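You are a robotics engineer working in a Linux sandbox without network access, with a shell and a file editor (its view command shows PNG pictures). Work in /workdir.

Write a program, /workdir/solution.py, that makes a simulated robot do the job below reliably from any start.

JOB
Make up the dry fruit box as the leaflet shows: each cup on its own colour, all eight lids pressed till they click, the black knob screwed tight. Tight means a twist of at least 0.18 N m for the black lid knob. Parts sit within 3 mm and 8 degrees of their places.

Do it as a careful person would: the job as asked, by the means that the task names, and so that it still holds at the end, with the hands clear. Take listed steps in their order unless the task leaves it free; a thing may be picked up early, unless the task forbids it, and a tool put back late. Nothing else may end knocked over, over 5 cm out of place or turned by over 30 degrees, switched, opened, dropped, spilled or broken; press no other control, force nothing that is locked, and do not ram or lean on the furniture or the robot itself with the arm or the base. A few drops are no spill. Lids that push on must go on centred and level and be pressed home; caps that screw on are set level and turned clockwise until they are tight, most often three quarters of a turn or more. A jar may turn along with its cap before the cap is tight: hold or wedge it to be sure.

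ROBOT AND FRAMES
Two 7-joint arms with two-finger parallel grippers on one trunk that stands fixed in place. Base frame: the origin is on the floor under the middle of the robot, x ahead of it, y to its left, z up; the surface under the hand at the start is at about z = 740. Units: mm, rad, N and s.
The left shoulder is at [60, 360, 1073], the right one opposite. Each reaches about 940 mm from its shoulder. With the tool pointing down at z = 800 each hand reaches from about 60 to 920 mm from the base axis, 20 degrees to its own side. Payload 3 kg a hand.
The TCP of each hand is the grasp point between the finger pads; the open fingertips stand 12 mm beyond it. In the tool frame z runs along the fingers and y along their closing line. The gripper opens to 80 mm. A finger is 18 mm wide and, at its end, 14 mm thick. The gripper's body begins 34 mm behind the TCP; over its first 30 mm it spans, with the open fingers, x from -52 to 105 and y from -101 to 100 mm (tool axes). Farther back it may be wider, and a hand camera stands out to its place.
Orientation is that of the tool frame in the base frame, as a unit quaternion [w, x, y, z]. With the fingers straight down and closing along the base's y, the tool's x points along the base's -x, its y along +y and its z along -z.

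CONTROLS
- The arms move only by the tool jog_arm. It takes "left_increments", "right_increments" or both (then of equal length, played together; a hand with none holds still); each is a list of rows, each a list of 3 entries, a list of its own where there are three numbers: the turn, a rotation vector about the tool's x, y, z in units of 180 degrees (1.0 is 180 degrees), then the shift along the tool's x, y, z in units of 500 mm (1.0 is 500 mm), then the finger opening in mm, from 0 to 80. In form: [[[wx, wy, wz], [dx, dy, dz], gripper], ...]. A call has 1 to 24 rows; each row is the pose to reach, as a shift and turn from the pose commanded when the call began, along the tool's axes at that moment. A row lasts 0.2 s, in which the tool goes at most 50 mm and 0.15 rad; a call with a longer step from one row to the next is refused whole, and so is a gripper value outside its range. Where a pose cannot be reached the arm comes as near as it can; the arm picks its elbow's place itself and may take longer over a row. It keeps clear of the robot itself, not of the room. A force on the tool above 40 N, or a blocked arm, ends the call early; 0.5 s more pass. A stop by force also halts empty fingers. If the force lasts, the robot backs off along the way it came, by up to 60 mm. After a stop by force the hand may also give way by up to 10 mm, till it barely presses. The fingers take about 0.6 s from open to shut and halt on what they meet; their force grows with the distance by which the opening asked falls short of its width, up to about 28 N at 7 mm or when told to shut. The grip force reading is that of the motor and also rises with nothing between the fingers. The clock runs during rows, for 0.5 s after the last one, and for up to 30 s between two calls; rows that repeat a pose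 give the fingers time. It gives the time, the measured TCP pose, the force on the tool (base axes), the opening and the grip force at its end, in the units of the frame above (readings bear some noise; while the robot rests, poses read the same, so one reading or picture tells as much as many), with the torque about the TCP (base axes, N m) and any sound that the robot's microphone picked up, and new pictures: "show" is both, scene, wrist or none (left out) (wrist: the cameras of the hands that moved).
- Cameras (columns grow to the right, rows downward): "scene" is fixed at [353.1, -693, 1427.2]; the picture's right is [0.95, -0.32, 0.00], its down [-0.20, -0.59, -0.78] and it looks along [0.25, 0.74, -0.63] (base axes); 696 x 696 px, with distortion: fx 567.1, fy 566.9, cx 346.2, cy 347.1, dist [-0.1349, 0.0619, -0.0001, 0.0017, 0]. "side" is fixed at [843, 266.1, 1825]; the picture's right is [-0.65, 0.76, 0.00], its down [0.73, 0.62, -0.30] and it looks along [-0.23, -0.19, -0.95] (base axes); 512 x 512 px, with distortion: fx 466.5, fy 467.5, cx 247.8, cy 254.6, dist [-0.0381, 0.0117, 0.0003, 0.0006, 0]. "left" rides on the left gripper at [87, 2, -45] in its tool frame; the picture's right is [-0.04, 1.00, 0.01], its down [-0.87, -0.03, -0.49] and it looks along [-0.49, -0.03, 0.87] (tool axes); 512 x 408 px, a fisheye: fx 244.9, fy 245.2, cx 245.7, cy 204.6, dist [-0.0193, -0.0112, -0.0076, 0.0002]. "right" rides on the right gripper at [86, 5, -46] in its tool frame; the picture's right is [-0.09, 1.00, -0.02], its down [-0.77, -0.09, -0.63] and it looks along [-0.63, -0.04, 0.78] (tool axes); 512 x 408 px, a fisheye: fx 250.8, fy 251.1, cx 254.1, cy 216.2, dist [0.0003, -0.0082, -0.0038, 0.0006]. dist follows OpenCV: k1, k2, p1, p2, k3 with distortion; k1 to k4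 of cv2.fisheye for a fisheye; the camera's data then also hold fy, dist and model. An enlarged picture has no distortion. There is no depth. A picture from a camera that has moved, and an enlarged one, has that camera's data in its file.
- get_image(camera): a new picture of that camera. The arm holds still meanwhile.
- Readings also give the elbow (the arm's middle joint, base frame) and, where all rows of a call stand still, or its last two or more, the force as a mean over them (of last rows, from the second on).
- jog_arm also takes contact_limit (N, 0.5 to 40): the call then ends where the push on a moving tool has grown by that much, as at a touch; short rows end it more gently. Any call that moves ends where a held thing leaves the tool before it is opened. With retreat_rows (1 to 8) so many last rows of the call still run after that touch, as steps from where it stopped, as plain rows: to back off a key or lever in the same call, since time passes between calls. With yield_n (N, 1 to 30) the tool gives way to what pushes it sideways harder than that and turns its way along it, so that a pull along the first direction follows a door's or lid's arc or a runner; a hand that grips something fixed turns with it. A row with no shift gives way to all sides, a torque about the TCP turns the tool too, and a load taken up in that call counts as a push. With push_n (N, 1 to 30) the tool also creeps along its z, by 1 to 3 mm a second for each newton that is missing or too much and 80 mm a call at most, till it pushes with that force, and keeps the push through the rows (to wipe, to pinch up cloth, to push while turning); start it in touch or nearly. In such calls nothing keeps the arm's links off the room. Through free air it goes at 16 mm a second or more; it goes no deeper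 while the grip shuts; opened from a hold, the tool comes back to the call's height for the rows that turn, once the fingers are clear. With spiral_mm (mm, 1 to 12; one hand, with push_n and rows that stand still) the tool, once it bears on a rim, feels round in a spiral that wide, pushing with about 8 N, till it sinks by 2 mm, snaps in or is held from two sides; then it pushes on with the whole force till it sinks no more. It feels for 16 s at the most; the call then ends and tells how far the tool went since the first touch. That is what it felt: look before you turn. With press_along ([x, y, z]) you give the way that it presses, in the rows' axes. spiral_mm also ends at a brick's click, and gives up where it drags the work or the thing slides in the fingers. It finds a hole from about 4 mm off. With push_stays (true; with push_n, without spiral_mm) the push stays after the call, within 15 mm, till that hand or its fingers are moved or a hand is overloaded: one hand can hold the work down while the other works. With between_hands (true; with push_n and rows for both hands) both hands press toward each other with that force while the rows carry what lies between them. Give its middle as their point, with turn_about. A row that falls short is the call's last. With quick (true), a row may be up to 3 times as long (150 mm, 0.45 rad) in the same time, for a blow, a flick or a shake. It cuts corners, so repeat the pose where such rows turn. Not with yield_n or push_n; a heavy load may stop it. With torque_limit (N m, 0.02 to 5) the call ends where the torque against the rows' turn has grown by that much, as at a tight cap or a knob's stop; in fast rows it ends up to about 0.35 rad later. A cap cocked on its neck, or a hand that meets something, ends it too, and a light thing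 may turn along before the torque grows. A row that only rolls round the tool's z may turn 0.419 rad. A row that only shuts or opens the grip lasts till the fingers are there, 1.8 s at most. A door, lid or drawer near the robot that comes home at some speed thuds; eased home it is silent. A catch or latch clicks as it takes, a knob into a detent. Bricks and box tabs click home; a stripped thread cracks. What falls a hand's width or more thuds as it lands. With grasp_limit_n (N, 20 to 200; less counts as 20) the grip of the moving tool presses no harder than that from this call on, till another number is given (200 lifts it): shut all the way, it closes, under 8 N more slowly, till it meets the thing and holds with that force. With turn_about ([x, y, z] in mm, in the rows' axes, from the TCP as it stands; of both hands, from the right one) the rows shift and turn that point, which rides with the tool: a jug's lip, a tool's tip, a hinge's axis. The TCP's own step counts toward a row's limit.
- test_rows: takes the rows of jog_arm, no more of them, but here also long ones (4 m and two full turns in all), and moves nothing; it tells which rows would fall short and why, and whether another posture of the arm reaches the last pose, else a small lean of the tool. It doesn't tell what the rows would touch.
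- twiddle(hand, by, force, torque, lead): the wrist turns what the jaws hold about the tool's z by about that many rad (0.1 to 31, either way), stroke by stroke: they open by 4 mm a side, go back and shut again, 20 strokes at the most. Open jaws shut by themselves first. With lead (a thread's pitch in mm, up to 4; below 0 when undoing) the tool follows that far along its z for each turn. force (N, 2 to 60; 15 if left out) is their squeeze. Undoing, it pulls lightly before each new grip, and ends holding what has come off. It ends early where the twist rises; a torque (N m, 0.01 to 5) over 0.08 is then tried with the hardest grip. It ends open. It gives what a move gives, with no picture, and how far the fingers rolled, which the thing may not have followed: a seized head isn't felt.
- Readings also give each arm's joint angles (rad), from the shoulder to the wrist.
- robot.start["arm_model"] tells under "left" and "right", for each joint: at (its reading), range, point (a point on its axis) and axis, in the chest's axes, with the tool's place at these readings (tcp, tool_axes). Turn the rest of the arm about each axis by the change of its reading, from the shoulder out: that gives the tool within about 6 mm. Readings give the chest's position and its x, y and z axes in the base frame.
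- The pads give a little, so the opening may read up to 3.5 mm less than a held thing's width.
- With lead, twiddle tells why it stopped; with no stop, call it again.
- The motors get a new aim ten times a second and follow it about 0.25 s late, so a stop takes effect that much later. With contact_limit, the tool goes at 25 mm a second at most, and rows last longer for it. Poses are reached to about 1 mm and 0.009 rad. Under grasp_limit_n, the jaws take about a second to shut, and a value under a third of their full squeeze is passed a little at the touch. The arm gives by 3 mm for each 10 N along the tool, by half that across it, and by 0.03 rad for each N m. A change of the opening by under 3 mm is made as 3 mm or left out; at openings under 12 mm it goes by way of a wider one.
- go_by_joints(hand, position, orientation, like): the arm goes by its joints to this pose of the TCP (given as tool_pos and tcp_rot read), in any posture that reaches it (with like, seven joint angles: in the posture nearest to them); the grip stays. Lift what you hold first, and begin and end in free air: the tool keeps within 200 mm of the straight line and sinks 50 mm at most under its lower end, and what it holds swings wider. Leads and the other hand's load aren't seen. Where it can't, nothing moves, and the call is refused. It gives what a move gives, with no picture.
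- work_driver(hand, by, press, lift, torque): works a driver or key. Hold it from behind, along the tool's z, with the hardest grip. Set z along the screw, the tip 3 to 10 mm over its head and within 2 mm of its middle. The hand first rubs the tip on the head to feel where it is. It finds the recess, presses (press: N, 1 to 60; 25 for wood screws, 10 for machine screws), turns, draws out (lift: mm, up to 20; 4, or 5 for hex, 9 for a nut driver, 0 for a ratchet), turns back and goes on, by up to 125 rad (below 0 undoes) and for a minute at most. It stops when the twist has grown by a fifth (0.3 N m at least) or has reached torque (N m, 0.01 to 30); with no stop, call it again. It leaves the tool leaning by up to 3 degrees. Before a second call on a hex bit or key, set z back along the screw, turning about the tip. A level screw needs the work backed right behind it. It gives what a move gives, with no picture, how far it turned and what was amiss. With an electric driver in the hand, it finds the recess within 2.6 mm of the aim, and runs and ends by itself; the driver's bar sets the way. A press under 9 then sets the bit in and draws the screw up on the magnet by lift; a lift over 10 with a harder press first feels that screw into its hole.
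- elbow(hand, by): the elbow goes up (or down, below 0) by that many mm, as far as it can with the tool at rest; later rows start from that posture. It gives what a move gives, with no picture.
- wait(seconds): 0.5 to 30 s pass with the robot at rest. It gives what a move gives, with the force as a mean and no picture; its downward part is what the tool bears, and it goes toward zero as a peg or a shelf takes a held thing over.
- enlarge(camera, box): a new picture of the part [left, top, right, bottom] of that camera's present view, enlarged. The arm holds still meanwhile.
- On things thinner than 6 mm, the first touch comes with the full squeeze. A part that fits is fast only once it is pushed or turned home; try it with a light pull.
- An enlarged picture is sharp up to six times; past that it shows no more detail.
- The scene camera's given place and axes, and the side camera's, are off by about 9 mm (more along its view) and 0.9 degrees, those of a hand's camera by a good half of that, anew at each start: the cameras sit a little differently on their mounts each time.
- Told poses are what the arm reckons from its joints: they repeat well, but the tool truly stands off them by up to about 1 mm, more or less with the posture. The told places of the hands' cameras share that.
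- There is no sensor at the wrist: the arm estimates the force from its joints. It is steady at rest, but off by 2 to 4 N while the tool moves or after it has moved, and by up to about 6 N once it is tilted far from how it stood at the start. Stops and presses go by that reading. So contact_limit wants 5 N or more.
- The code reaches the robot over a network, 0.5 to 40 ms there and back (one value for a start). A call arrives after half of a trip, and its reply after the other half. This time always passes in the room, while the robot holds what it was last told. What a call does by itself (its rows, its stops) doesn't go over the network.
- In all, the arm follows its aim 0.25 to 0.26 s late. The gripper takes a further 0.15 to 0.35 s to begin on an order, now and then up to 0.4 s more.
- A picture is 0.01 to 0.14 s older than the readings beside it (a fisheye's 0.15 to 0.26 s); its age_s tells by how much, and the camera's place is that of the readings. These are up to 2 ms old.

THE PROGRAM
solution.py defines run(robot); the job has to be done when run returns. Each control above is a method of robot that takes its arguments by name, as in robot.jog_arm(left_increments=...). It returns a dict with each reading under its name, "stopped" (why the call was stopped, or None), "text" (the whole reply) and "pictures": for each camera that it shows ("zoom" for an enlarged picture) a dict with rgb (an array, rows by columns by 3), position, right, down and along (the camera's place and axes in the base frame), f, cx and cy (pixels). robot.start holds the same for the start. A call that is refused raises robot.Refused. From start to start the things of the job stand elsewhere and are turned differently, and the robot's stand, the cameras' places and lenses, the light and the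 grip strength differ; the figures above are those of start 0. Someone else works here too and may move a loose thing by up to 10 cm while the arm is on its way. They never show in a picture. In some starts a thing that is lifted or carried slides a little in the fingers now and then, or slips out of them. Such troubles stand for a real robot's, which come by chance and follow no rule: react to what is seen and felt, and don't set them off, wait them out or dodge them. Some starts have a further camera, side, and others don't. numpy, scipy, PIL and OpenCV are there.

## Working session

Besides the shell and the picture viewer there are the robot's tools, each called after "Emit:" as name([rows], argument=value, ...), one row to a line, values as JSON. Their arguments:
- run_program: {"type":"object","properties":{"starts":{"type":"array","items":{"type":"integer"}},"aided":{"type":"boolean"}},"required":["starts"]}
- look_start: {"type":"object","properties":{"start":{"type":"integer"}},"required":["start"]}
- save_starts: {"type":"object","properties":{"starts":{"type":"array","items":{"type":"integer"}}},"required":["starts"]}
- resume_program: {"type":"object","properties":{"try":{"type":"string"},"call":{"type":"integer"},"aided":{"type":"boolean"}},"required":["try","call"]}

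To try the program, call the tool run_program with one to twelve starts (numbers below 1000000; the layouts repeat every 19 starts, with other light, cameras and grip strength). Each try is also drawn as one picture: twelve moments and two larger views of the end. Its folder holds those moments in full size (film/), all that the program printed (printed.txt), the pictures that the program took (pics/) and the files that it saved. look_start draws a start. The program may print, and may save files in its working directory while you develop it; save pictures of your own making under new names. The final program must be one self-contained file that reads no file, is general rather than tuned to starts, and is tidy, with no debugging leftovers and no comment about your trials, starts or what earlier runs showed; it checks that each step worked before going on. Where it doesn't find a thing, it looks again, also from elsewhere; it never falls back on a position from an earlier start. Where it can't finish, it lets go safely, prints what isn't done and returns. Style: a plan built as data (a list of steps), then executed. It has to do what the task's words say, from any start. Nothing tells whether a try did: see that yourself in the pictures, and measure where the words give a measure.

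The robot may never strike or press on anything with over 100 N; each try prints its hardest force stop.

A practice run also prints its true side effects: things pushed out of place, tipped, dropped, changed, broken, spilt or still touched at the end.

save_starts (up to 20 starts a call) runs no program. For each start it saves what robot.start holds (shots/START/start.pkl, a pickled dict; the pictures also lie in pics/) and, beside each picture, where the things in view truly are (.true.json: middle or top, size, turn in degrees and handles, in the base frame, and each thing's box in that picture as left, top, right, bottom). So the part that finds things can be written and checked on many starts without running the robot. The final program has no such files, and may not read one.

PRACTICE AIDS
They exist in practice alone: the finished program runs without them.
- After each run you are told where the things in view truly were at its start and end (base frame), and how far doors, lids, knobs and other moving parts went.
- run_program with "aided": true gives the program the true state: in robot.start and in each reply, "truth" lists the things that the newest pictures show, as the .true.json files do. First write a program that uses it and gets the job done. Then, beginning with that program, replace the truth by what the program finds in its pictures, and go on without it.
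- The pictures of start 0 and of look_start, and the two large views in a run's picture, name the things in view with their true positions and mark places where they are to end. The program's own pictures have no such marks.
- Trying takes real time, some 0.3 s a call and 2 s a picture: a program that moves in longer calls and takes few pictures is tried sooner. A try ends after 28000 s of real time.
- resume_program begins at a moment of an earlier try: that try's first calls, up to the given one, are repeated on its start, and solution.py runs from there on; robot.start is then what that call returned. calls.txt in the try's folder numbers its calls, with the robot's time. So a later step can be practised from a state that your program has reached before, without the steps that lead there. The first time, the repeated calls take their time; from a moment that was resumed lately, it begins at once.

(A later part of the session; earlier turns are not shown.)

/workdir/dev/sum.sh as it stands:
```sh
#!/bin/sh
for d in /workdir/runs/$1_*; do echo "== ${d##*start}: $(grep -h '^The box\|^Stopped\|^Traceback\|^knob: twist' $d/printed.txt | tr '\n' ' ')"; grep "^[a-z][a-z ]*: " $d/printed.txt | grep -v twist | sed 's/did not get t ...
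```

Emit:
run_program(starts=[60004,60001,60009,60011,60010,60002])

```text
start 60004: the program ran to its end; ended at 864 s after 435 calls; force stops 0; side effects: none; picture: runs/035_start60004/film.png
truly, at the start (base frame, mm): red cashew cup middle [584.0, -177.0, 775.0], turned 95.0 degrees; blue almond cup middle [787.0, -306.0, 775.0], turned -138.0 degrees; yellow raisin cup middle [578.0, -247.0, 775.0], turned -93.0 degrees; purple pistachio cup middle [668.0, -401.0, 775.0], turned -55.0 degrees; orange cardamom cup middle [702.0, -186.0, 775.0], turned -126.0 degrees; green melon seed cup middle [775.0, -187.0, 775.0], turned 51.0 degrees; white date cup middle [696.0, -256.0, 775.0], turned 66.0 degrees; brass knob collar middle [534.0, 121.0, 764.0], turned -159.0 degrees; small clear cup lid middle [807.0, 130.0, 770.0], turned -157.0 degrees; small clear cup lid middle [711.0, 124.0, 770.0], turned -20.0 degrees; small clear cup lid middle [570.0, 394.0, 766.0], turned -47.0 degrees; small clear cup lid middle [590.0, 233.0, 770.0], turned 9.0 degrees; small clear cup lid middle [588.0, 145.0, 770.0], turned 8.0 degrees; small clear cup lid middle [586.0, 41.0, 770.0], turned -26.0 degrees; small clear cup lid middle [526.0, -40.0, 769.0], turned -67.0 degrees; large window lid middle [757.0, 274.0, 775.0], turned -65.0 degrees
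truly, at the end (base frame, mm): red cashew cup middle [734.0, -23.0, 780.0], turned 50.0 degrees; blue almond cup middle [800.0, -22.0, 780.0], turned -124.0 degrees; yellow raisin cup middle [768.0, -80.0, 780.0], turned 22.0 degrees; purple pistachio cup middle [702.0, -82.0, 780.0], turned -9.0 degrees; orange cardamom cup middle [669.0, -26.0, 780.0], turned -79.0 degrees; green melon seed cup middle [699.0, 33.0, 780.0], turned 95.0 degrees; white date cup middle [765.0, 34.0, 780.0], turned 126.0 degrees; brass knob collar middle [734.0, -24.0, 833.0], turned -154.0 degrees; small clear cup lid middle [800.0, -22.0, 804.0], turned -101.0 degrees; small clear cup lid middle [734.0, -23.0, 804.0], turned 63.0 degrees; small clear cup lid middle [765.0, 34.0, 804.0], turned -123.0 degrees; small clear cup lid middle [669.0, -26.0, 804.0], turned 11.0 degrees; small clear cup lid middle [702.0, -82.0, 804.0], turned 42.0 degrees; small clear cup lid middle [699.0, 33.0, 804.0], turned -156.0 degrees; small clear cup lid middle [768.0, -80.0, 804.0], turned 42.0 degrees; large window lid middle [734.0, -24.0, 830.0], turned -61.0 degrees

start 60001: the program ran to its end; ended at 848 s after 415 calls; force stops 0; side effects: none; picture: runs/035_start60001/film.png
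truly, at the start (base frame, mm): red cashew cup middle [496.0, -35.0, 764.0], turned 29.0 degrees; blue almond cup middle [595.0, 0.0, 764.0], turned -41.0 degrees; yellow raisin cup middle [617.0, -86.0, 764.0], turned 105.0 degrees; purple pistachio cup middle [530.0, -171.0, 764.0], turned -34.0 degrees; orange cardamom cup middle [805.0, -236.0, 759.0], turned 156.0 degrees; green melon seed cup middle [702.0, -46.0, 764.0], turned 115.0 degrees; white date cup middle [651.0, -210.0, 764.0], turned 140.0 degrees; brass knob collar middle [428.0, -55.0, 754.0], turned -101.0 degrees; small clear cup lid middle [627.0, 252.0, 760.0], turned 84.0 degrees; small clear cup lid middle [541.0, 263.0, 760.0], turned -45.0 degrees; small clear cup lid middle [284.0, 465.0, 754.0], turned 58.0 degrees; small clear cup lid middle [411.0, 324.0, 760.0], turned -95.0 degrees; small clear cup lid middle [410.0, 253.0, 760.0], turned -110.0 degrees; small clear cup lid middle [424.0, 186.0, 760.0], turned -74.0 degrees; small clear cup lid middle [425.0, 109.0, 760.0], turned 140.0 degrees; large window lid middle [547.0, 400.0, 764.0], turned -93.0 degrees
truly, at the end (base frame, mm): red cashew cup middle [586.0, 112.0, 768.0], turned 4.0 degrees; blue almond cup middle [643.0, 117.0, 768.0], turned -103.0 degrees; yellow raisin cup middle [619.0, 65.0, 768.0], turned 55.0 degrees; purple pistachio cup middle [562.0, 60.0, 768.0], turned 12.0 degrees; orange cardamom cup middle [529.0, 107.0, 768.0], turned -23.0 degrees; green melon seed cup middle [554.0, 159.0, 768.0], turned -129.0 degrees; white date cup middle [611.0, 164.0, 768.0], turned -148.0 degrees; brass knob collar middle [587.0, 112.0, 815.0], turned -104.0 degrees; small clear cup lid middle [586.0, 112.0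, 790.0], turned 19.0 degrees; small clear cup lid middle [643.0, 117.0, 790.0], turned 2.0 degrees; small clear cup lid middle [554.0, 159.0, 790.0], turned -16.0 degrees; small clear cup lid middle [611.0, 164.0, 790.0], turned -85.0 degrees; small clear cup lid middle [529.0, 107.0, 790.0], turned -127.0 degrees; small clear cup lid middle [562.0, 60.0, 790.0], turned -44.0 degrees; small clear cup lid middle [619.0, 65.0, 790.0], turned 110.0 degrees; large window lid middle [586.0, 112.0, 812.0], turned -85.0 degrees

start 60009: the program ran to its end; ended at 986 s after 504 calls; force stops 0; side effects: none; picture: runs/035_start60009/film.png
truly, at the start (base frame, mm): red cashew cup middle [595.0, -240.0, 758.0], turned 110.0 degrees; blue almond cup middle [539.0, 427.0, 758.0], turned 13.0 degrees; yellow raisin cup middle [794.0, -109.0, 758.0], turned 139.0 degrees; purple pistachio cup middle [820.0, 181.0, 758.0], turned -107.0 degrees; orange cardamom cup middle [569.0, 128.0, 758.0], turned -93.0 degrees; green melon seed cup middle [559.0, 62.0, 758.0], turned 123.0 degrees; white date cup middle [679.0, -195.0, 758.0], turned 2.0 degrees; brass knob collar middle [515.0, -47.0, 748.0], turned -89.0 degrees; small clear cup lid middle [542.0, -127.0, 754.0], turned -88.0 degrees; small clear cup lid middle [700.0, 216.0, 754.0], turned 97.0 degrees; small clear cup lid middle [749.0, -193.0, 754.0], turned 38.0 degrees; small clear cup lid middle [813.0, -305.0, 754.0], turned -12.0 degrees; small clear cup lid middle [606.0, 212.0, 754.0], turned 150.0 degrees; small clear cup lid middle [593.0, 323.0, 754.0], turned 120.0 degrees; small clear cup lid middle [718.0, -127.0, 754.0], turned -135.0 degrees; large window lid middle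 [752.0, 346.0, 758.0], turned -141.0 degrees
truly, at the end (base frame, mm): red cashew cup middle [701.0, -142.0, 762.0], turned 118.0 degrees; blue almond cup middle [760.0, -144.0, 762.0], turned 16.0 degrees; yellow raisin cup middle [729.0, -194.0, 762.0], turned 99.0 degrees; purple pistachio cup middle [670.0, -193.0, 762.0], turned 79.0 degrees; orange cardamom cup middle [643.0, -141.0, 762.0], turned -45.0 degrees; green melon seed cup middle [673.0, -90.0, 762.0], turned 61.0 degrees; white date cup middle [732.0, -92.0, 762.0], turned -121.0 degrees; brass knob collar middle [702.0, -142.0, 810.0], turned -93.0 degrees; small clear cup lid middle [643.0, -141.0, 784.0], turned -88.0 degrees; small clear cup lid middle [701.0, -142.0, 784.0], turned 154.0 degrees; small clear cup lid middle [670.0, -193.0, 784.0], turned 58.0 degrees; small clear cup lid middle [673.0, -90.0, 784.0], turned 63.0 degrees; small clear cup lid middle [729.0, -194.0, 784.0], turned 126.0 degrees; small clear cup lid middle [732.0, -92.0, 784.0], turned 153.0 degrees; small clear cup lid middle [760.0, -144.0, 784.0], turned 147.0 degrees; large window lid middle [701.0, -142.0, 808.0], turned 154.0 degrees

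start 60011: the program ran to its end; ended at 799 s after 402 calls; force stops 0; side effects: none; picture: runs/035_start60011/film.png
truly, at the start (base frame, mm): red cashew cup middle [780.0, -181.0, 777.0], turned 0.0 degrees; blue almond cup middle [653.0, -267.0, 777.0], turned 20.0 degrees; yellow raisin cup middle [734.0, -269.0, 777.0], turned 88.0 degrees; purple pistachio cup middle [573.0, -333.0, 777.0], turned 130.0 degrees; orange cardamom cup middle [757.0, -426.0, 765.0], turned 95.0 degrees; green melon seed cup middle [707.0, -171.0, 777.0], turned -79.0 degrees; white date cup middle [589.0, -152.0, 777.0], turned 160.0 degrees; brass knob collar middle [512.0, -30.0, 766.0], turned -72.0 degrees; small clear cup lid middle [793.0, 117.0, 772.0], turned 85.0 degrees; small clear cup lid middle [724.0, 150.0, 772.0], turned 153.0 degrees; small clear cup lid middle [612.0, 454.0, 767.0], turned 161.0 degrees; small clear cup lid middle [608.0, 296.0, 772.0], turned 171.0 degrees; small clear cup lid middle [590.0, 203.0, 772.0], turned -6.0 degrees; small clear cup lid middle [575.0, 130.0, 772.0], turned -35.0 degrees; small clear cup lid middle [541.0, 29.0, 772.0], turned 130.0 degrees; large window lid middle [773.0, 307.0, 777.0], turned -108.0 degrees
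truly, at the end (base frame, mm): red cashew cup middle [717.0, 7.0, 781.0], turned -3.0 degrees; blue almond cup middle [775.0, 1.0, 781.0], turned 13.0 degrees; yellow raisin cup middle [740.0, -46.0, 781.0], turned -171.0 degrees; purple pistachio cup middle [682.0, -39.0, 781.0], turned 160.0 degrees; orange cardamom cup middle [660.0, 15.0, 781.0], turned 87.0 degrees; green melon seed cup middle [695.0, 61.0, 781.0], turned 35.0 degrees; white date cup middle [753.0, 54.0, 781.0], turned 26.0 degrees; brass knob collar middle [718.0, 7.0, 828.0], turned -69.0 degrees; small clear cup lid middle [717.0, 7.0, 802.0], turned -178.0 degrees; small clear cup lid middle [775.0, 1.0, 802.0], turned 179.0 degrees; small clear cup lid middle [695.0, 61.0, 802.0], turned 46.0 degrees; small clear cup lid middle [753.0, 54.0, 802.0], turned -172.0 degrees; small clear cup lid middle [660.0, 15.0, 802.0], turned -15.0 degrees; small clear cup lid middle [682.0, -39.0, 802.0], turned -18.0 degrees; small clear cup lid middle [740.0, -46.0, 802.0], turned 98.0 degrees; large window lid middle [718.0, 7.0, 825.0], turned -114.0 degrees

start 60010: the program ran to its end; ended at 838 s after 415 calls; force stops 0; side effects: none; picture: runs/035_start60010/film.png
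truly, at the start (base frame, mm): red cashew cup middle [603.0, -212.0, 765.0], turned -70.0 degrees; blue almond cup middle [690.0, -275.0, 765.0], turned 64.0 degrees; yellow raisin cup middle [482.0, -343.0, 765.0], turned -26.0 degrees; purple pistachio cup middle [499.0, -211.0, 765.0], turned -165.0 degrees; orange cardamom cup middle [688.0, -465.0, 765.0], turned -42.0 degrees; green melon seed cup middle [610.0, -304.0, 765.0], turned -151.0 degrees; white date cup middle [576.0, -383.0, 765.0], turned 148.0 degrees; brass knob collar middle [423.0, -131.0, 749.0], turned -105.0 degrees; small clear cup lid middle [716.0, 62.0, 760.0], turned 138.0 degrees; small clear cup lid middle [632.0, 69.0, 760.0], turned -74.0 degrees; small clear cup lid middle [523.0, 268.0, 760.0], turned -134.0 degrees; small clear cup lid middle [523.0, 188.0, 760.0], turned 57.0 degrees; small clear cup lid middle [531.0, 114.0, 760.0], turned -57.0 degrees; small clear cup lid middle [496.0, 10.0, 760.0], turned 52.0 degrees; small clear cup lid middle [479.0, -84.0, 760.0], turned 118.0 degrees; large window lid middle [683.0, 209.0, 765.0], turned -142.0 degrees
truly, at the end (base frame, mm): red cashew cup middle [645.0, -76.0, 769.0], turned -79.0 degrees; blue almond cup middle [708.0, -84.0, 769.0], turned 71.0 degrees; yellow raisin cup middle [670.0, -135.0, 769.0], turned 76.0 degrees; purple pistachio cup middle [607.0, -127.0, 769.0], turned -136.0 degrees; orange cardamom cup middle [582.0, -68.0, 769.0], turned -65.0 degrees; green melon seed cup middle [620.0, -17.0, 769.0], turned -48.0 degrees; white date cup middle [683.0, -25.0, 769.0], turned -154.0 degrees; brass knob collar middle [645.0, -76.0, 821.0], turned -97.0 degrees; small clear cup lid middle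 [708.0, -84.0, 793.0], turned -140.0 degrees; small clear cup lid middle [645.0, -76.0, 793.0], turned -2.0 degrees; small clear cup lid middle [620.0, -17.0, 793.0], turned -159.0 degrees; small clear cup lid middle [683.0, -25.0, 793.0], turned 71.0 degrees; small clear cup lid middle [582.0, -68.0, 793.0], turned -78.0 degrees; small clear cup lid middle [607.0, -127.0, 793.0], turned 77.0 degrees; small clear cup lid middle [670.0, -135.0, 793.0], turned 92.0 degrees; large window lid middle [645.0, -76.0, 818.0], turned -149.0 degrees

start 60002: the program ran to its end; ended at 824 s after 423 calls; force stops 0; side effects: none; picture: runs/035_start60002/film.png
truly, at the start (base frame, mm): red cashew cup middle [747.0, -101.0, 768.0], turned -142.0 degrees; blue almond cup middle [543.0, -135.0, 768.0], turned 18.0 degrees; yellow raisin cup middle [488.0, -215.0, 768.0], turned -65.0 degrees; purple pistachio cup middle [484.0, 114.0, 768.0], turned -119.0 degrees; orange cardamom cup middle [731.0, 239.0, 768.0], turned 94.0 degrees; green melon seed cup middle [643.0, -219.0, 768.0], turned -127.0 degrees; white date cup middle [650.0, -310.0, 763.0], turned 177.0 degrees; brass knob collar middle [458.0, -50.0, 753.0], turned -69.0 degrees; small clear cup lid middle [761.0, -271.0, 764.0], turned 148.0 degrees; small clear cup lid middle [638.0, 234.0, 764.0], turned -95.0 degrees; small clear cup lid middle [525.0, 516.0, 758.0], turned 6.0 degrees; small clear cup lid middle [541.0, 361.0, 764.0], turned -114.0 degrees; small clear cup lid middle [567.0, 266.0, 764.0], turned -35.0 degrees; small clear cup lid middle [522.0, 208.0, 764.0], turned 176.0 degrees; small clear cup lid middle [764.0, -183.0, 764.0], turned 38.0 degrees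; large window lid middle [700.0, 402.0, 768.0], turned -73.0 degrees
truly, at the end (base frame, mm): red cashew cup middle [678.0, 97.0, 772.0], turned -147.0 degrees; blue almond cup middle [740.0, 97.0, 772.0], turned 16.0 degrees; yellow raisin cup middle [709.0, 44.0, 772.0], turned -115.0 degrees; purple pistachio cup middle [648.0, 44.0, 772.0], turned -65.0 degrees; orange cardamom cup middle [616.0, 97.0, 772.0], turned 65.0 degrees; green melon seed cup middle [647.0, 150.0, 772.0], turned -109.0 degrees; white date cup middle [708.0, 150.0, 772.0], turned -25.0 degrees; brass knob collar middle [678.0, 97.0, 822.0], turned -66.0 degrees; small clear cup lid middle [708.0, 150.0, 795.0], turned -177.0 degrees; small clear cup lid middle [678.0, 97.0, 795.0], turned -35.0 degrees; small clear cup lid middle [647.0, 150.0, 795.0], turned -109.0 degrees; small clear cup lid middle [616.0, 97.0, 795.0], turned -110.0 degrees; small clear cup lid middle [709.0, 44.0, 795.0], turned -52.0 degrees; small clear cup lid middle [740.0, 97.0, 795.0], turned -177.0 degrees; small clear cup lid middle [648.0, 44.0, 795.0], turned 65.0 degrees; large window lid middle [678.0, 97.0, 819.0], turned -68.0 degrees
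```

```bash
cd /workdir; dev/sum.sh 035; for d in runs/035_*; do echo == $d; grep -v "^$" $d/printed.txt | awk '/^STEP/{s=$0} s!~/lid/ && s~/cup/' | grep -E -B2 "^pressed" | cut -c1-200; grep "^track box" $d/printed.txt | awk '{s+=$(NF-1)} END{print "turn",s}'; done; grep -B14 "TROUBLE.*reach" runs/035_*/printed.txt | cut -c17-330
```

```text
== 60001: knob: twist 0.37 N m The box is made up. 
yellow cup: it is no longer seen where it was
lid of the green cup: the left hand : out of reach
== 60002: knob: twist 0.37 N m The box is made up. 
green cup: the right hand : stopped in row 5 (right hand): the held thing left the tool
== 60004: knob: twist 0.28 N m The box is made up. 
lid of the blue cup: the fingers met something on their way down
lid of the blue cup: it is no longer seen where it was
== 60009: knob: twist 0.40 N m The box is made up. 
window lid: the box is not where it was
window lid: the right hand : out of reach
window lid: the right hand : stopped in row 7 (right hand): the held thing left the tool
== 60010: knob: twist 0.41 N m The box is made up. 
red cup: it is no longer seen where it was
== 60011: knob: twist 0.29 N m The box is made up. 
== runs/035_start60001
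lower [-0.1  0.2  7.2]
  #82 150.4 r [584.1, 127.1, 787.0] F [-3.2, -0.5, 7.8] Tz 0.07 w 48.3 34.2 {'push_n': 8} 
pressed [-0.2  0.5  7. ]
  #83 152.7 r [583.6, 126.3, 780.3] F [0.1, 0.9, 2.2] Tz -0.02 w 48.3 33.8 {'push_n': 6, 'spiral_mm': 3} ['the right tool went since the first touch: [-0.4, -0.7, -6.7]', 'stopped in row 4 (right hand
pressed [-0.7 -0.5  0.3]
--
lower [ 0.  -1.1 10. ]
  #223 403.6 r [531.6, 107.2, 795.5] F [3.8, 3.2, 6.5] Tz 0.14 w 49.2 38.2 {'push_n': 8} 
pressed [ 0.2 -0.7  8.9]
  #224 418.1 r [530.1, 106.5, 789.0] F [1.9, 0.4, 2.5] Tz 0.18 w 49.2 38.1 {'push_n': 6, 'spiral_mm': 3} ['the right tool went since the first touch: [-1.4, -0.6, -6.5]', 'stopped in row 4 (right hand
pressed [-1.3 -1.2  2.4]
turn -9.9
== runs/035_start60002
lower [-0.4  0.1  7. ]
  #93 176.9 r [674.4, 99.8, 783.1] F [-3.9, 1.1, 7.0] Tz 0.09 w 51.8 30.0 {'push_n': 8} 
pressed [0.3 0.1 0.5]
turn -1.66533e-16
== runs/035_start60004
lower [ 0.1 -0.2  6.5]
  #135 266.3 r [799.0, -21.7, 800.1] F [-1.1, -1.9, 6.9] Tz 0.08 w 56.3 27.9 {'push_n': 8} 
pressed [ 0.  -0.1 -0.4]
--
lower [ 0.5 -0.4 11.2]
  #295 530.1 r [767.3, 35.8, 811.9] F [-0.7, -4.0, 6.8] Tz 0.07 w 53.5 21.3 {'push_n': 8} 
pressed [ 0.6 -0.3 11. ]
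  #296 532.9 r [765.9, 35.5, 803.4] F [-0.4, -0.5, 3.4] Tz 0.0 w 53.5 21.6 {'push_n': 6, 'spiral_mm': 3} ['the right tool went since the first touch: [-1.0, -0.4, -8.5]', 'stopped in row 4 (right hand
pressed [-0.7 -0.5  2.5]
--
lower [-0.1 -0.4  8.5]
  #315 561.8 r [698.1, 39.3, 807.9] F [-0.6, -4.3, 7.5] Tz -0.02 w 56.3 27.6 {'push_n': 8} 
pressed [ 0.1 -0.4  8.4]
  #316 564.4 r [697.8, 39.3, 800.2] F [-0.3, -0.4, 3.4] Tz 0.05 w 56.3 27.9 {'push_n': 6, 'spiral_mm': 3} ['the right tool went since the first touch: [-0.1, 0.0, -7.7]', 'stopped in row 4 (right hand
pressed [-0.4 -0.5  0.7]
turn 1
== runs/035_start60009
lower [-0.5 -0.1  7.4]
  #120 212.4 l [774.8, 45.6, 774.4] F [-7.4, 4.3, 11.7] Tz 0.16 w 50.2 34.8 {'push_n': 8} 
pressed [0.4 0.2 0.1]
--
lower [-0.1 -0.3  7. ]
  #196 338.2 l [686.1, 1.6, 778.8] F [-1.8, -1.1, 7.3] Tz 0.05 w 49.8 42.1 {'push_n': 8} 
pressed [ 0.4 -0.1  0.1]
--
lower [-0.4 -0.2  9.1]
  #215 369.1 l [658.4, 51.4, 785.1] F [-4.4, 4.3, 5.9] Tz 0.07 w 49.8 34.2 {'push_n': 8} 
pressed [-0.3 -0.3  9. ]
  #216 371.6 l [657.8, 52.0, 777.7] F [0.0, 3.7, 0.1] Tz 0.13 w 49.8 33.7 {'push_n': 6, 'spiral_mm': 3} ['the left tool went since the first touch: [-0.9, 0.7, -7.4]', 'stopped in row 4 (left hand): i
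pressed [-1.   0.6  1.6]
--
lower [0.1 0.2 9.4]
  #308 529.0 l [688.1, 103.2, 787.5] F [-4.3, 7.3, 8.2] Tz 0.14 w 49.8 41.5 {'push_n': 8} 
pressed [0.1 0.3 9.1]
  #309 531.6 l [687.7, 103.2, 780.0] F [0.1, 4.2, -0.1] Tz 0.14 w 49.8 41.2 {'push_n': 6, 'spiral_mm': 3} ['the left tool went since the first touch: [-0.6, 0.3, -7.4]', 'stopped in row 4 (left hand):
pressed [-0.8  0.6  1.6]
turn 1.9
== runs/035_start60010
lower [0.4 0.1 8.7]
  #90 178.1 r [637.9, -77.0, 794.6] F [-0.9, 0.2, 5.6] Tz -0.02 w 53.8 42.7 {'push_n': 8} 
pressed [0.2 0.3 8.4]
  #91 180.7 r [637.9, -77.5, 787.0] F [1.4, 2.1, 0.9] Tz -0.18 w 53.8 42.1 {'push_n': 6, 'spiral_mm': 3} ['the right tool went since the first touch: [0.1, -0.5, -7.8]', 'stopped in row 4 (right hand)
pressed [-0.2 -0.2  0.8]
--
lower [-0.1  0.2  9. ]
  #130 247.7 r [703.4, -83.9, 789.2] F [-5.7, 1.1, 7.6] Tz 0.07 w 53.8 35.4 {'push_n': 8} 
pressed [0.  0.6 8.6]
  #131 250.1 r [702.6, -84.6, 781.2] F [0.0, 0.5, 1.4] Tz 0.12 w 53.8 35.5 {'push_n': 6, 'spiral_mm': 3} ['the right tool went since the first touch: [-1.0, -0.7, -7.9]', 'stopped in row 4 (right hand
pressed [-0.9 -0.1  0.6]
--
lower [-0.1 -0.   6.6]
  #205 371.4 r [601.7, -130.9, 789.0] F [-1.9, -1.5, 10.3] Tz 0.18 w 54.6 36.4 {'push_n': 8} 
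pressed [ 0.1 -0.1 -0.7]
--
lower [-0.3 -0.3  8.5]
  #224 401.6 r [578.0, -71.9, 794.8] F [-5.3, 1.3, 7.2] Tz -0.1 w 54.2 35.6 {'push_n': 8} 
pressed [-0.3  0.1  8.3]
  #225 404.1 r [577.3, -72.5, 786.7] F [0.9, 0.9, -0.6] Tz 0.04 w 54.2 35.6 {'push_n': 6, 'spiral_mm': 3} ['the right tool went since the first touch: [-0.8, -0.4, -8.1]', 'stopped in row 4 (right han
pressed [-0.9 -0.2  0.2]
--
lower [ 0.  -0.3  8.3]
  #282 494.7 r [679.3, -24.0, 786.0] F [-4.1, -6.8, 9.6] Tz 0.11 w 51.5 24.9 {'push_n': 8} 
pressed [ 0.3 -0.2  0.7]
turn -1.1
== runs/035_start60011
lower [-0.1 -0.1  7.2]
  #213 368.9 r [661.3, 16.3, 805.2] F [-6.9, -0.4, 7.7] Tz -0.08 w 49.3 28.1 {'push_n': 8} 
pressed [-0.3  0.4  6.6]
  #214 371.4 r [660.7, 15.5, 798.4] F [-1.0, 0.6, 2.3] Tz 0.0 w 49.3 28.3 {'push_n': 6, 'spiral_mm': 3} ['the right tool went since the first touch: [-0.7, -1.2, -6.7]', 'stopped in row 4 (right hand)
pressed [-0.5 -0.4 -0.3]
turn 1.9
001/printed.txt-  #314 550.6 r [608.0, 164.6, 803.2] F [-0.1, 0.7, 1.8] Tz -0.02 w 11.8 27.2 {'contact_limit': 6} ['touch@8']
001/printed.txt-lower [0.1 0.1 0.9]
001/printed.txt-  #315 553.5 r [609.6, 166.2, 800.3] F [-6.9, -5.4, 26.5] Tz -0.14 w 11.8 27.7 {'push_n': 28} ['heard: snap']
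001/printed.txt-pressed [ 2.   1.9 -2. ]
001/printed.txt-  #316 556.3 r [609.3, 166.0, 800.6] F [-0.8, -0.1, 2.1] Tz 0.0 w 21.7 0.0  
001/printed.txt-  #317 557.8 r [607.5, 164.8, 845.6] F [0.2, -1.1, -0.3] Tz 0.12 w 21.7 0.1  
001/printed.txt-  #318 559.3 r [607.5, 164.9, 845.7] F [0.3, -1.0, -0.8] Tz 0.12 w 80.0 0.1  
001/printed.txt-  #319 enlarge
001/printed.txt-PLACED lid of the white cup [ 0.1  0.3 -0. ] 0.92 free 0 0 0.9
001/printed.txt-STEP lid of the green cup
001/printed.txt-route left 10.6 final gaps 151.0 5.9 0.42 0 0
001/printed.txt-  #320 565.6 r [331.5, -540.6, 1097.9] F [-1.6, -0.3, 2.1] Tz -0.01 w 80.0 0.0  
001/printed.txt-  #321 568.1 l [291.7, 482.4, 858.6] F [0.4, 0.9, -1.3] Tz 0.12 w 80.0 0.1  ["left hand out of reach, approached as far as the arm can: row 8 (row 8: the arm would meet the robot's body; short by 30.0 mm and 0.035 rad)"]
001/printed.txt-lid of the green cup: the left hand did not get to where it was sent: out of reach
001/printed.txt:TROUBLE lid of the green cup the left hand did not get to where it was sent: out of reach

009/printed.txt-  #365 622.7 l [687.5, -3.6, 1065.1] F [-1.7, 2.8, -1.3] Tz 0.08 w 80.2 0.0  
009/printed.txt-  #366 enlarge
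009/printed.txt-track box [ -15.6 -184.2   -2.7] 2.5 0.81
009/printed.txt-track box [-0.  -0.4 -0.7] -0.0 0.81
009/printed.txt-  #367 625.7 l [667.9, 17.5, 1007.1] F [1.2, 1.8, -1.1] Tz 0.03 w 80.2 0.0  
009/printed.txt-  #368 enlarge
009/printed.txt-    ex cover  [716.   48.4 739.7] 0 1.0 [167. 144. 146.] True True True
009/printed.txt-    ex cup  [942.5  49.8 741.2] 19 0.34 [168. 149. 155.] True True False
009/printed.txt-    ex cup  [800.6 -72.7 742.5] 26 0.28 [120.  87.  94.] True True True
009/printed.txt-    ex cup  [478.3 117.9 740.2] 0 0.22 [117.  95.  95.] True True True
009/printed.txt-route right 0.2 final gaps 61.6 30.3 -0.12 0 0
009/printed.txt-  #369 631.5 l [329.5, 540.7, 1099.7] F [-2.1, 3.6, -1.0] Tz 0.05 w 80.2 0.0  
009/printed.txt-  #370 636.2 r [715.3, 43.3, 820.1] F [-0.5, -0.9, -0.1] Tz 0.01 w 79.8 0.0  
009/printed.txt-window lid: the right hand did not get to where it was sent: out of reach
009/printed.txt:TROUBLE window lid the right hand did not get to where it was sent: out of reach
```

```bash
cd /workdir; grep -v "^$" runs/035_start60009/printed.txt | awk '/^STEP/{s=$0} s~/window|lid of the green/' | grep -v "    ex " | cut -c1-220 | head -110; grep -E "^STEP|^track box" runs/035_start60001/printed.txt | tr '\n' ';'
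```

```text
STEP lid of the green cup
route right 0.3 final gaps 40.2 4.5 -0.12 0 0
  #333 566.4 l [329.3, 539.1, 1098.6] F [-0.4, 1.0, -1.2] Tz -0.07 w 80.2 0.1  
  #334 570.2 r [809.9, -299.7, 831.1] F [1.2, -0.2, -0.5] Tz 0.31 w 80.2 0.1  
  #335 enlarge
  #336 572.6 r [811.9, -305.5, 783.5] F [1.2, -0.3, 0.0] Tz 0.0 w 29.3 0.1  
  #337 573.9 r [812.1, -305.9, 765.4] F [0.3, -1.1, -0.1] Tz 0.08 w 29.3 0.0 {'contact_limit': 7} 
  #338 576.0 r [812.1, -305.9, 765.5] F [0.1, -1.2, 0.0] Tz 0.1 w 12.2 32.0  
grip -1.3 [-0.3  0.1 -0.1]
  #339 577.3 r [812.2, -305.8, 789.8] F [1.9, 0.5, -1.6] Tz 0.16 w 12.2 32.1  
  #340 581.4 r [686.1, 97.8, 851.5] F [-0.2, -0.6, -1.7] Tz 0.14 w 11.4 30.0  
  #341 enlarge
in hand [ 0.1  0.8 -6.2] 0.86 [-0.   0.7  0. ] 0.86 foot [ 1.7  0.1 28.7]
  #342 enlarge
track box [0.7 0.4 0. ] -0.4 0.88
  #343 enlarge
sight cup [-0.6 -1.8  1. ] 0.78
  #344 583.1 r [689.7, 98.0, 834.0] F [-0.5, 0.0, -1.2] Tz -0.02 w 11.4 30.3  
  #345 584.6 r [689.7, 97.1, 814.3] F [-0.1, 2.0, 1.3] Tz 0.04 w 11.4 30.2 {'contact_limit': 8} 
lower [ 0.2  0.3 12.2]
  #346 586.8 r [689.7, 96.9, 802.8] F [-0.5, -0.6, 4.0] Tz 0.12 w 11.4 30.7 {'contact_limit': 6} 
lower [0.2 0.1 0.7]
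  #347 589.6 r [691.1, 98.4, 801.4] F [-8.3, -3.8, 27.8] Tz 0.15 w 11.8 30.2 {'push_n': 28} ['heard: snap']
pressed [ 1.8  1.7 -0.7]
  #348 592.2 r [690.9, 98.3, 801.7] F [-1.4, 0.4, 0.8] Tz 0.17 w 21.7 0.2  
  #349 593.5 r [689.3, 97.2, 847.4] F [0.8, -0.7, -2.9] Tz 0.03 w 21.7 0.0  
  #350 595.0 r [689.3, 97.3, 847.4] F [0.7, -0.5, -2.4] Tz 0.05 w 79.8 0.0  
  #351 enlarge
PLACED lid of the green cup [ 1.   0.9 -0.1] 0.94 free 0 0 0.93
STEP window lid
route left 0.0 final gaps 113.5 30.3 0 0 0
  #352 599.8 r [331.2, -537.0, 1107.4] F [0.4, -0.6, 0.0] Tz 0.13 w 79.8 0.1  
  #353 603.5 l [752.6, 350.1, 830.2] F [-1.7, 1.8, 0.3] Tz -0.04 w 80.2 0.0  
  #354 enlarge
  #355 604.9 l [753.9, 347.7, 791.2] F [-2.2, 2.5, -1.1] Tz -0.08 w 25.8 0.1  
  #356 606.4 l [753.8, 346.2, 768.0] F [0.5, 3.4, -0.7] Tz 0.0 w 25.8 0.1 {'contact_limit': 7} 
  #357 608.3 l [753.8, 346.1, 768.1] F [0.1, 3.3, -0.3] Tz 0.02 w 9.1 42.4  
grip -0.5 [ 0.1 -0.2  0. ]
  #358 609.6 l [753.9, 346.1, 791.2] F [-2.0, 1.1, -2.5] Tz 0.05 w 8.4 41.7  
  #359 612.9 l [717.5, 44.3, 848.2] F [-0.8, 2.2, -3.3] Tz 0.08 w 8.4 41.5  
  #360 get_image
in hand [ -0.1   1.1 -11.6] 0.56 [0.  1.2 0. ] 0.61 foot [ 0.2  1.1 37.3]
askew 15 0.56
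  #361 get_image
track box [3.2 5.6 1.6] 0.5 0.09
window lid: the box is not where it was
TROUBLE window lid the box is not where it was
  #362 614.5 l [717.5, 45.6, 878.0] F [0.6, 1.2, -1.2] Tz 0.04 w 0.0 32.2  ['stopped in row 4 (left hand): the held thing left the tool; the commanded pose is now the measured one']
  #363 616.1 l [717.6, 45.0, 878.4] F [-0.2, 2.9, -2.2] Tz 0.09 w 8.0 0.0  
  #364 617.2 l [717.6, 45.8, 917.4] F [-1.5, 1.9, -1.0] Tz -0.06 w 8.0 0.1  
  #365 622.7 l [687.5, -3.6, 1065.1] F [-1.7, 2.8, -1.3] Tz 0.08 w 80.2 0.0  
  #366 enlarge
track box [ -15.6 -184.2   -2.7] 2.5 0.81
track box [-0.  -0.4 -0.7] -0.0 0.81
  #367 625.7 l [667.9, 17.5, 1007.1] F [1.2, 1.8, -1.1] Tz 0.03 w 80.2 0.0  
  #368 enlarge
route right 0.2 final gaps 61.6 30.3 -0.12 0 0
  #369 631.5 l [329.5, 540.7, 1099.7] F [-2.1, 3.6, -1.0] Tz 0.05 w 80.2 0.0  
  #370 636.2 r [715.3, 43.3, 820.1] F [-0.5, -0.9, -0.1] Tz 0.01 w 79.8 0.0  
window lid: the right hand did not get to where it was sent: out of reach
TROUBLE window lid the right hand did not get to where it was sent: out of reach
  #371 637.5 r [715.2, 43.3, 820.0] F [-0.8, -0.9, 0.0] Tz 0.04 w 79.8 0.0  
  #372 638.6 r [716.8, 43.9, 860.0] F [0.5, -1.2, -0.8] Tz 0.15 w 79.8 0.1  
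route right 0.5 final gaps 63.5 30.3 -0.12 0 0
  #373 643.1 r [714.4, 48.8, 829.1] F [1.4, -0.6, 0.1] Tz 0.26 w 79.8 0.1  
  #374 enlarge
  #375 644.8 r [714.7, 46.3, 814.7] F [1.0, -1.4, -0.5] Tz 0.15 w 25.8 0.1  
  #376 647.3 r [715.2, 46.1, 769.0] F [3.1, -1.4, 0.3] Tz 0.17 w 25.8 0.0 {'contact_limit': 7} 
  #377 649.2 r [715.2, 46.0, 769.0] F [2.2, -2.1, 0.2] Tz 0.15 w 9.1 42.1  
grip -0.5 [-0.9 -0.1 -0.3]
  #378 650.3 r [715.4, 45.8, 792.8] F [0.6, 1.0, -4.1] Tz -0.23 w 9.1 41.8  
  #379 652.0 r [703.1, -101.9, 837.5] F [2.2, -1.1, -2.6] Tz 0.26 w 0.0 32.0  ['stopped in row 7 (right hand): the held thing left the tool; the commanded pose is now the measured one']
window lid: the right hand did not get to where it was sent: stopped in row 7 (right hand): the held thing left the tool; the commanded pose is now the measured one
TROUBLE window lid the right hand did not get to where it was sent: stopped in row 7 (right hand): the held thing left the tool; the commanded pose is now the measured one
  #380 653.7 r [703.4, -102.3, 837.3] F [1.2, 0.1, -1.8] Tz -0.03 w 8.0 0.3  
  #381 654.8 r [703.0, -101.6, 877.4] F [0.4, -0.3, -1.3] Tz 0.16 w 8.0 0.0  
  #382 657.9 r [731.2, -156.1, 1000.2] F [-1.2, 0.9, -1.0] Tz -0.19 w 80.2 0.1  
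  #383 enlarge
  #384 661.0 r [698.2, -199.8, 943.9] F [-0.2, -2.6, 0.0] Tz 0.06 w 80.2 0.1  
  #385 enlarge
  #386 666.9 r [704.7, -122.6, 1003.1] F [-0.1, -1.8, 0.3] Tz -0.02 w 80.2 0.0  
  #387 enlarge
  #388 669.7 r [768.6, -254.3, 1003.3] F [0.2, -1.5, -1.0] Tz 0.07 w 80.2 0.0  
  #389 enlarge
  #390 674.9 r [332.2, -540.3, 1101.0] F [0.1, -0.8, -0.4] Tz 0.0 w 80.2 0.1  
  #391 680.2 l [732.3, 18.3, 1009.3] F [0.4, 3.4, 0.0] Tz -0.06 w 80.2 0.1  
  #392 enlarge
  #393 686.3 l [329.6, 540.1, 1100.1] F [0.9, 1.4, 0.6] Tz 0.02 w 80.2 0.1  
  #394 690.1 r [573.2, -132.9, 1002.2] F [0.0, 0.0, 0.2] Tz -0.06 w 80.2 0.1  
  #395 enlarge
  #396 692.6 r [700.0, -228.1, 1002.1] F [1.5, 0.0, 0.4] Tz -0.15 w 80.2 0.0  
  #397 enlarge
  #398 696.6 r [330.8, -540.0, 1100.2] F [-0.5, -0.7, -1.2] Tz 0.04 w 80.2 0.1  
  #399 701.3 l [523.7, 6.7, 1010.1] F [0.9, 2.8, -1.2] Tz 0.16 w 80.2 0.2  
  #400 enlarge
  #401 704.0 l [658.9, 121.6, 1009.5] F [0.2, 1.5, -1.8] Tz 0.19 w 80.2 0.1  
  #402 enlarge
  #403 709.1 l [328.4, 540.1, 1100.4] F [-0.6, 1.5, 0.3] Tz 0.02 w 80.2 0.0  
  #404 713.8 r [764.0, -372.8, 1002.3] F [-0.4, 1.2, 0.9] Tz 0.13 w 80.2 0.0  
  #405 enlarge
  #406 716.1 r [534.0, -362.8, 1002.2] F [0.6, 0.8, -2.1] Tz 0.15 w 80.2 0.1  
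  #407 enlarge
  #408 720.4 r [329.6, -540.0, 1100.0] F [0.3, -1.0, -0.4] Tz -0.04 w 80.2 0.1  
  #409 725.0 l [765.3, 236.8, 1008.9] F [-1.0, 0.8, -0.7] Tz 0.11 w 80.2 0.1  
  #410 enlarge
  #411 728.2 l [513.3, 268.1, 1011.1] F [-1.3, 3.3, -0.4] Tz -0.03 w 80.2 0.1  
  #412 enlarge
  #413 733.9 l [329.7, 540.4, 1100.7] F [-1.9, 2.1, -1.8] Tz 0.07 w 80.2 0.2  
  #414 737.8 r [756.9, -532.2, 1002.2] F [-1.9, -1.8, 0.0] Tz 0.06 w 80.2 0.1  
  #415 enlarge
STEP red cup;track box [ 0.7 -0.5 -0.6] 0.0 0.98;track box [ 0.4  0.1 -0. ] 0.3 0.98;STEP lid of the red cup;track box [0.4 0.1 0.3] -0.2 0.95;STEP blue cup;track box [ 0.   0.1 -1.1] -0.1 0.96;track box [ 0.2 -0.1 -0.1] -0.1 0.93;STEP yellow cup;track box [ 0.2 -0.2  1.6] 0.3 0.94;track box [ 2.3 -1.5 -0.9] 0.6 0.93;STEP lid of the blue cup;track box [ 0.4  0.5 -0.2] -0.2 0.98;STEP lid of the yellow cup;track box [ 0.7 -0.5 -0.2] -0.2 0.94;STEP purple cup;track box [ 1.1  0.8 -1. ] -0.3 0.96;track box [ 0.1 -1.  -0.7] 0.6 0.9;STEP orange cup;track box [-1.1 -0.1  1. ] 0.2 0.95;track box [ -2.2 -11.4  -0.4] -7.3 0.86;STEP lid of the purple cup;track box [1.  0.6 0.3] -0.0 0.88;STEP lid of the orange cup;track box [ 1.1  0.1 -0.8] -1.0 0.93;STEP white cup;track box [ 0.3  1.1 -0.1] 0.5 0.91;track box [ 2.   1.  -0.5] -1.2 0.84;STEP green cup;track box [-0.8  0.1  0. ] 0.1 0.92;track box [-3.4 -1.5 -0.1] -2.0 0.82;STEP lid of the white cup;track box [0.7 0.  0.1] 0.1 0.88;STEP lid of the green cup;track box [ 1.5 -0.1 -1.7] 0.2 0.78;STEP window lid;track box [-0.   0.2  0.7] -0.2 0.67;STEP collar;track box [-0.1  0.   0.7] -0.0 0.99;track box [-0.3 -0.2  0.6] -0.0 0.98;STEP knob;track box [-0.7  0.4  0.1] 0.0 0.96;
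```

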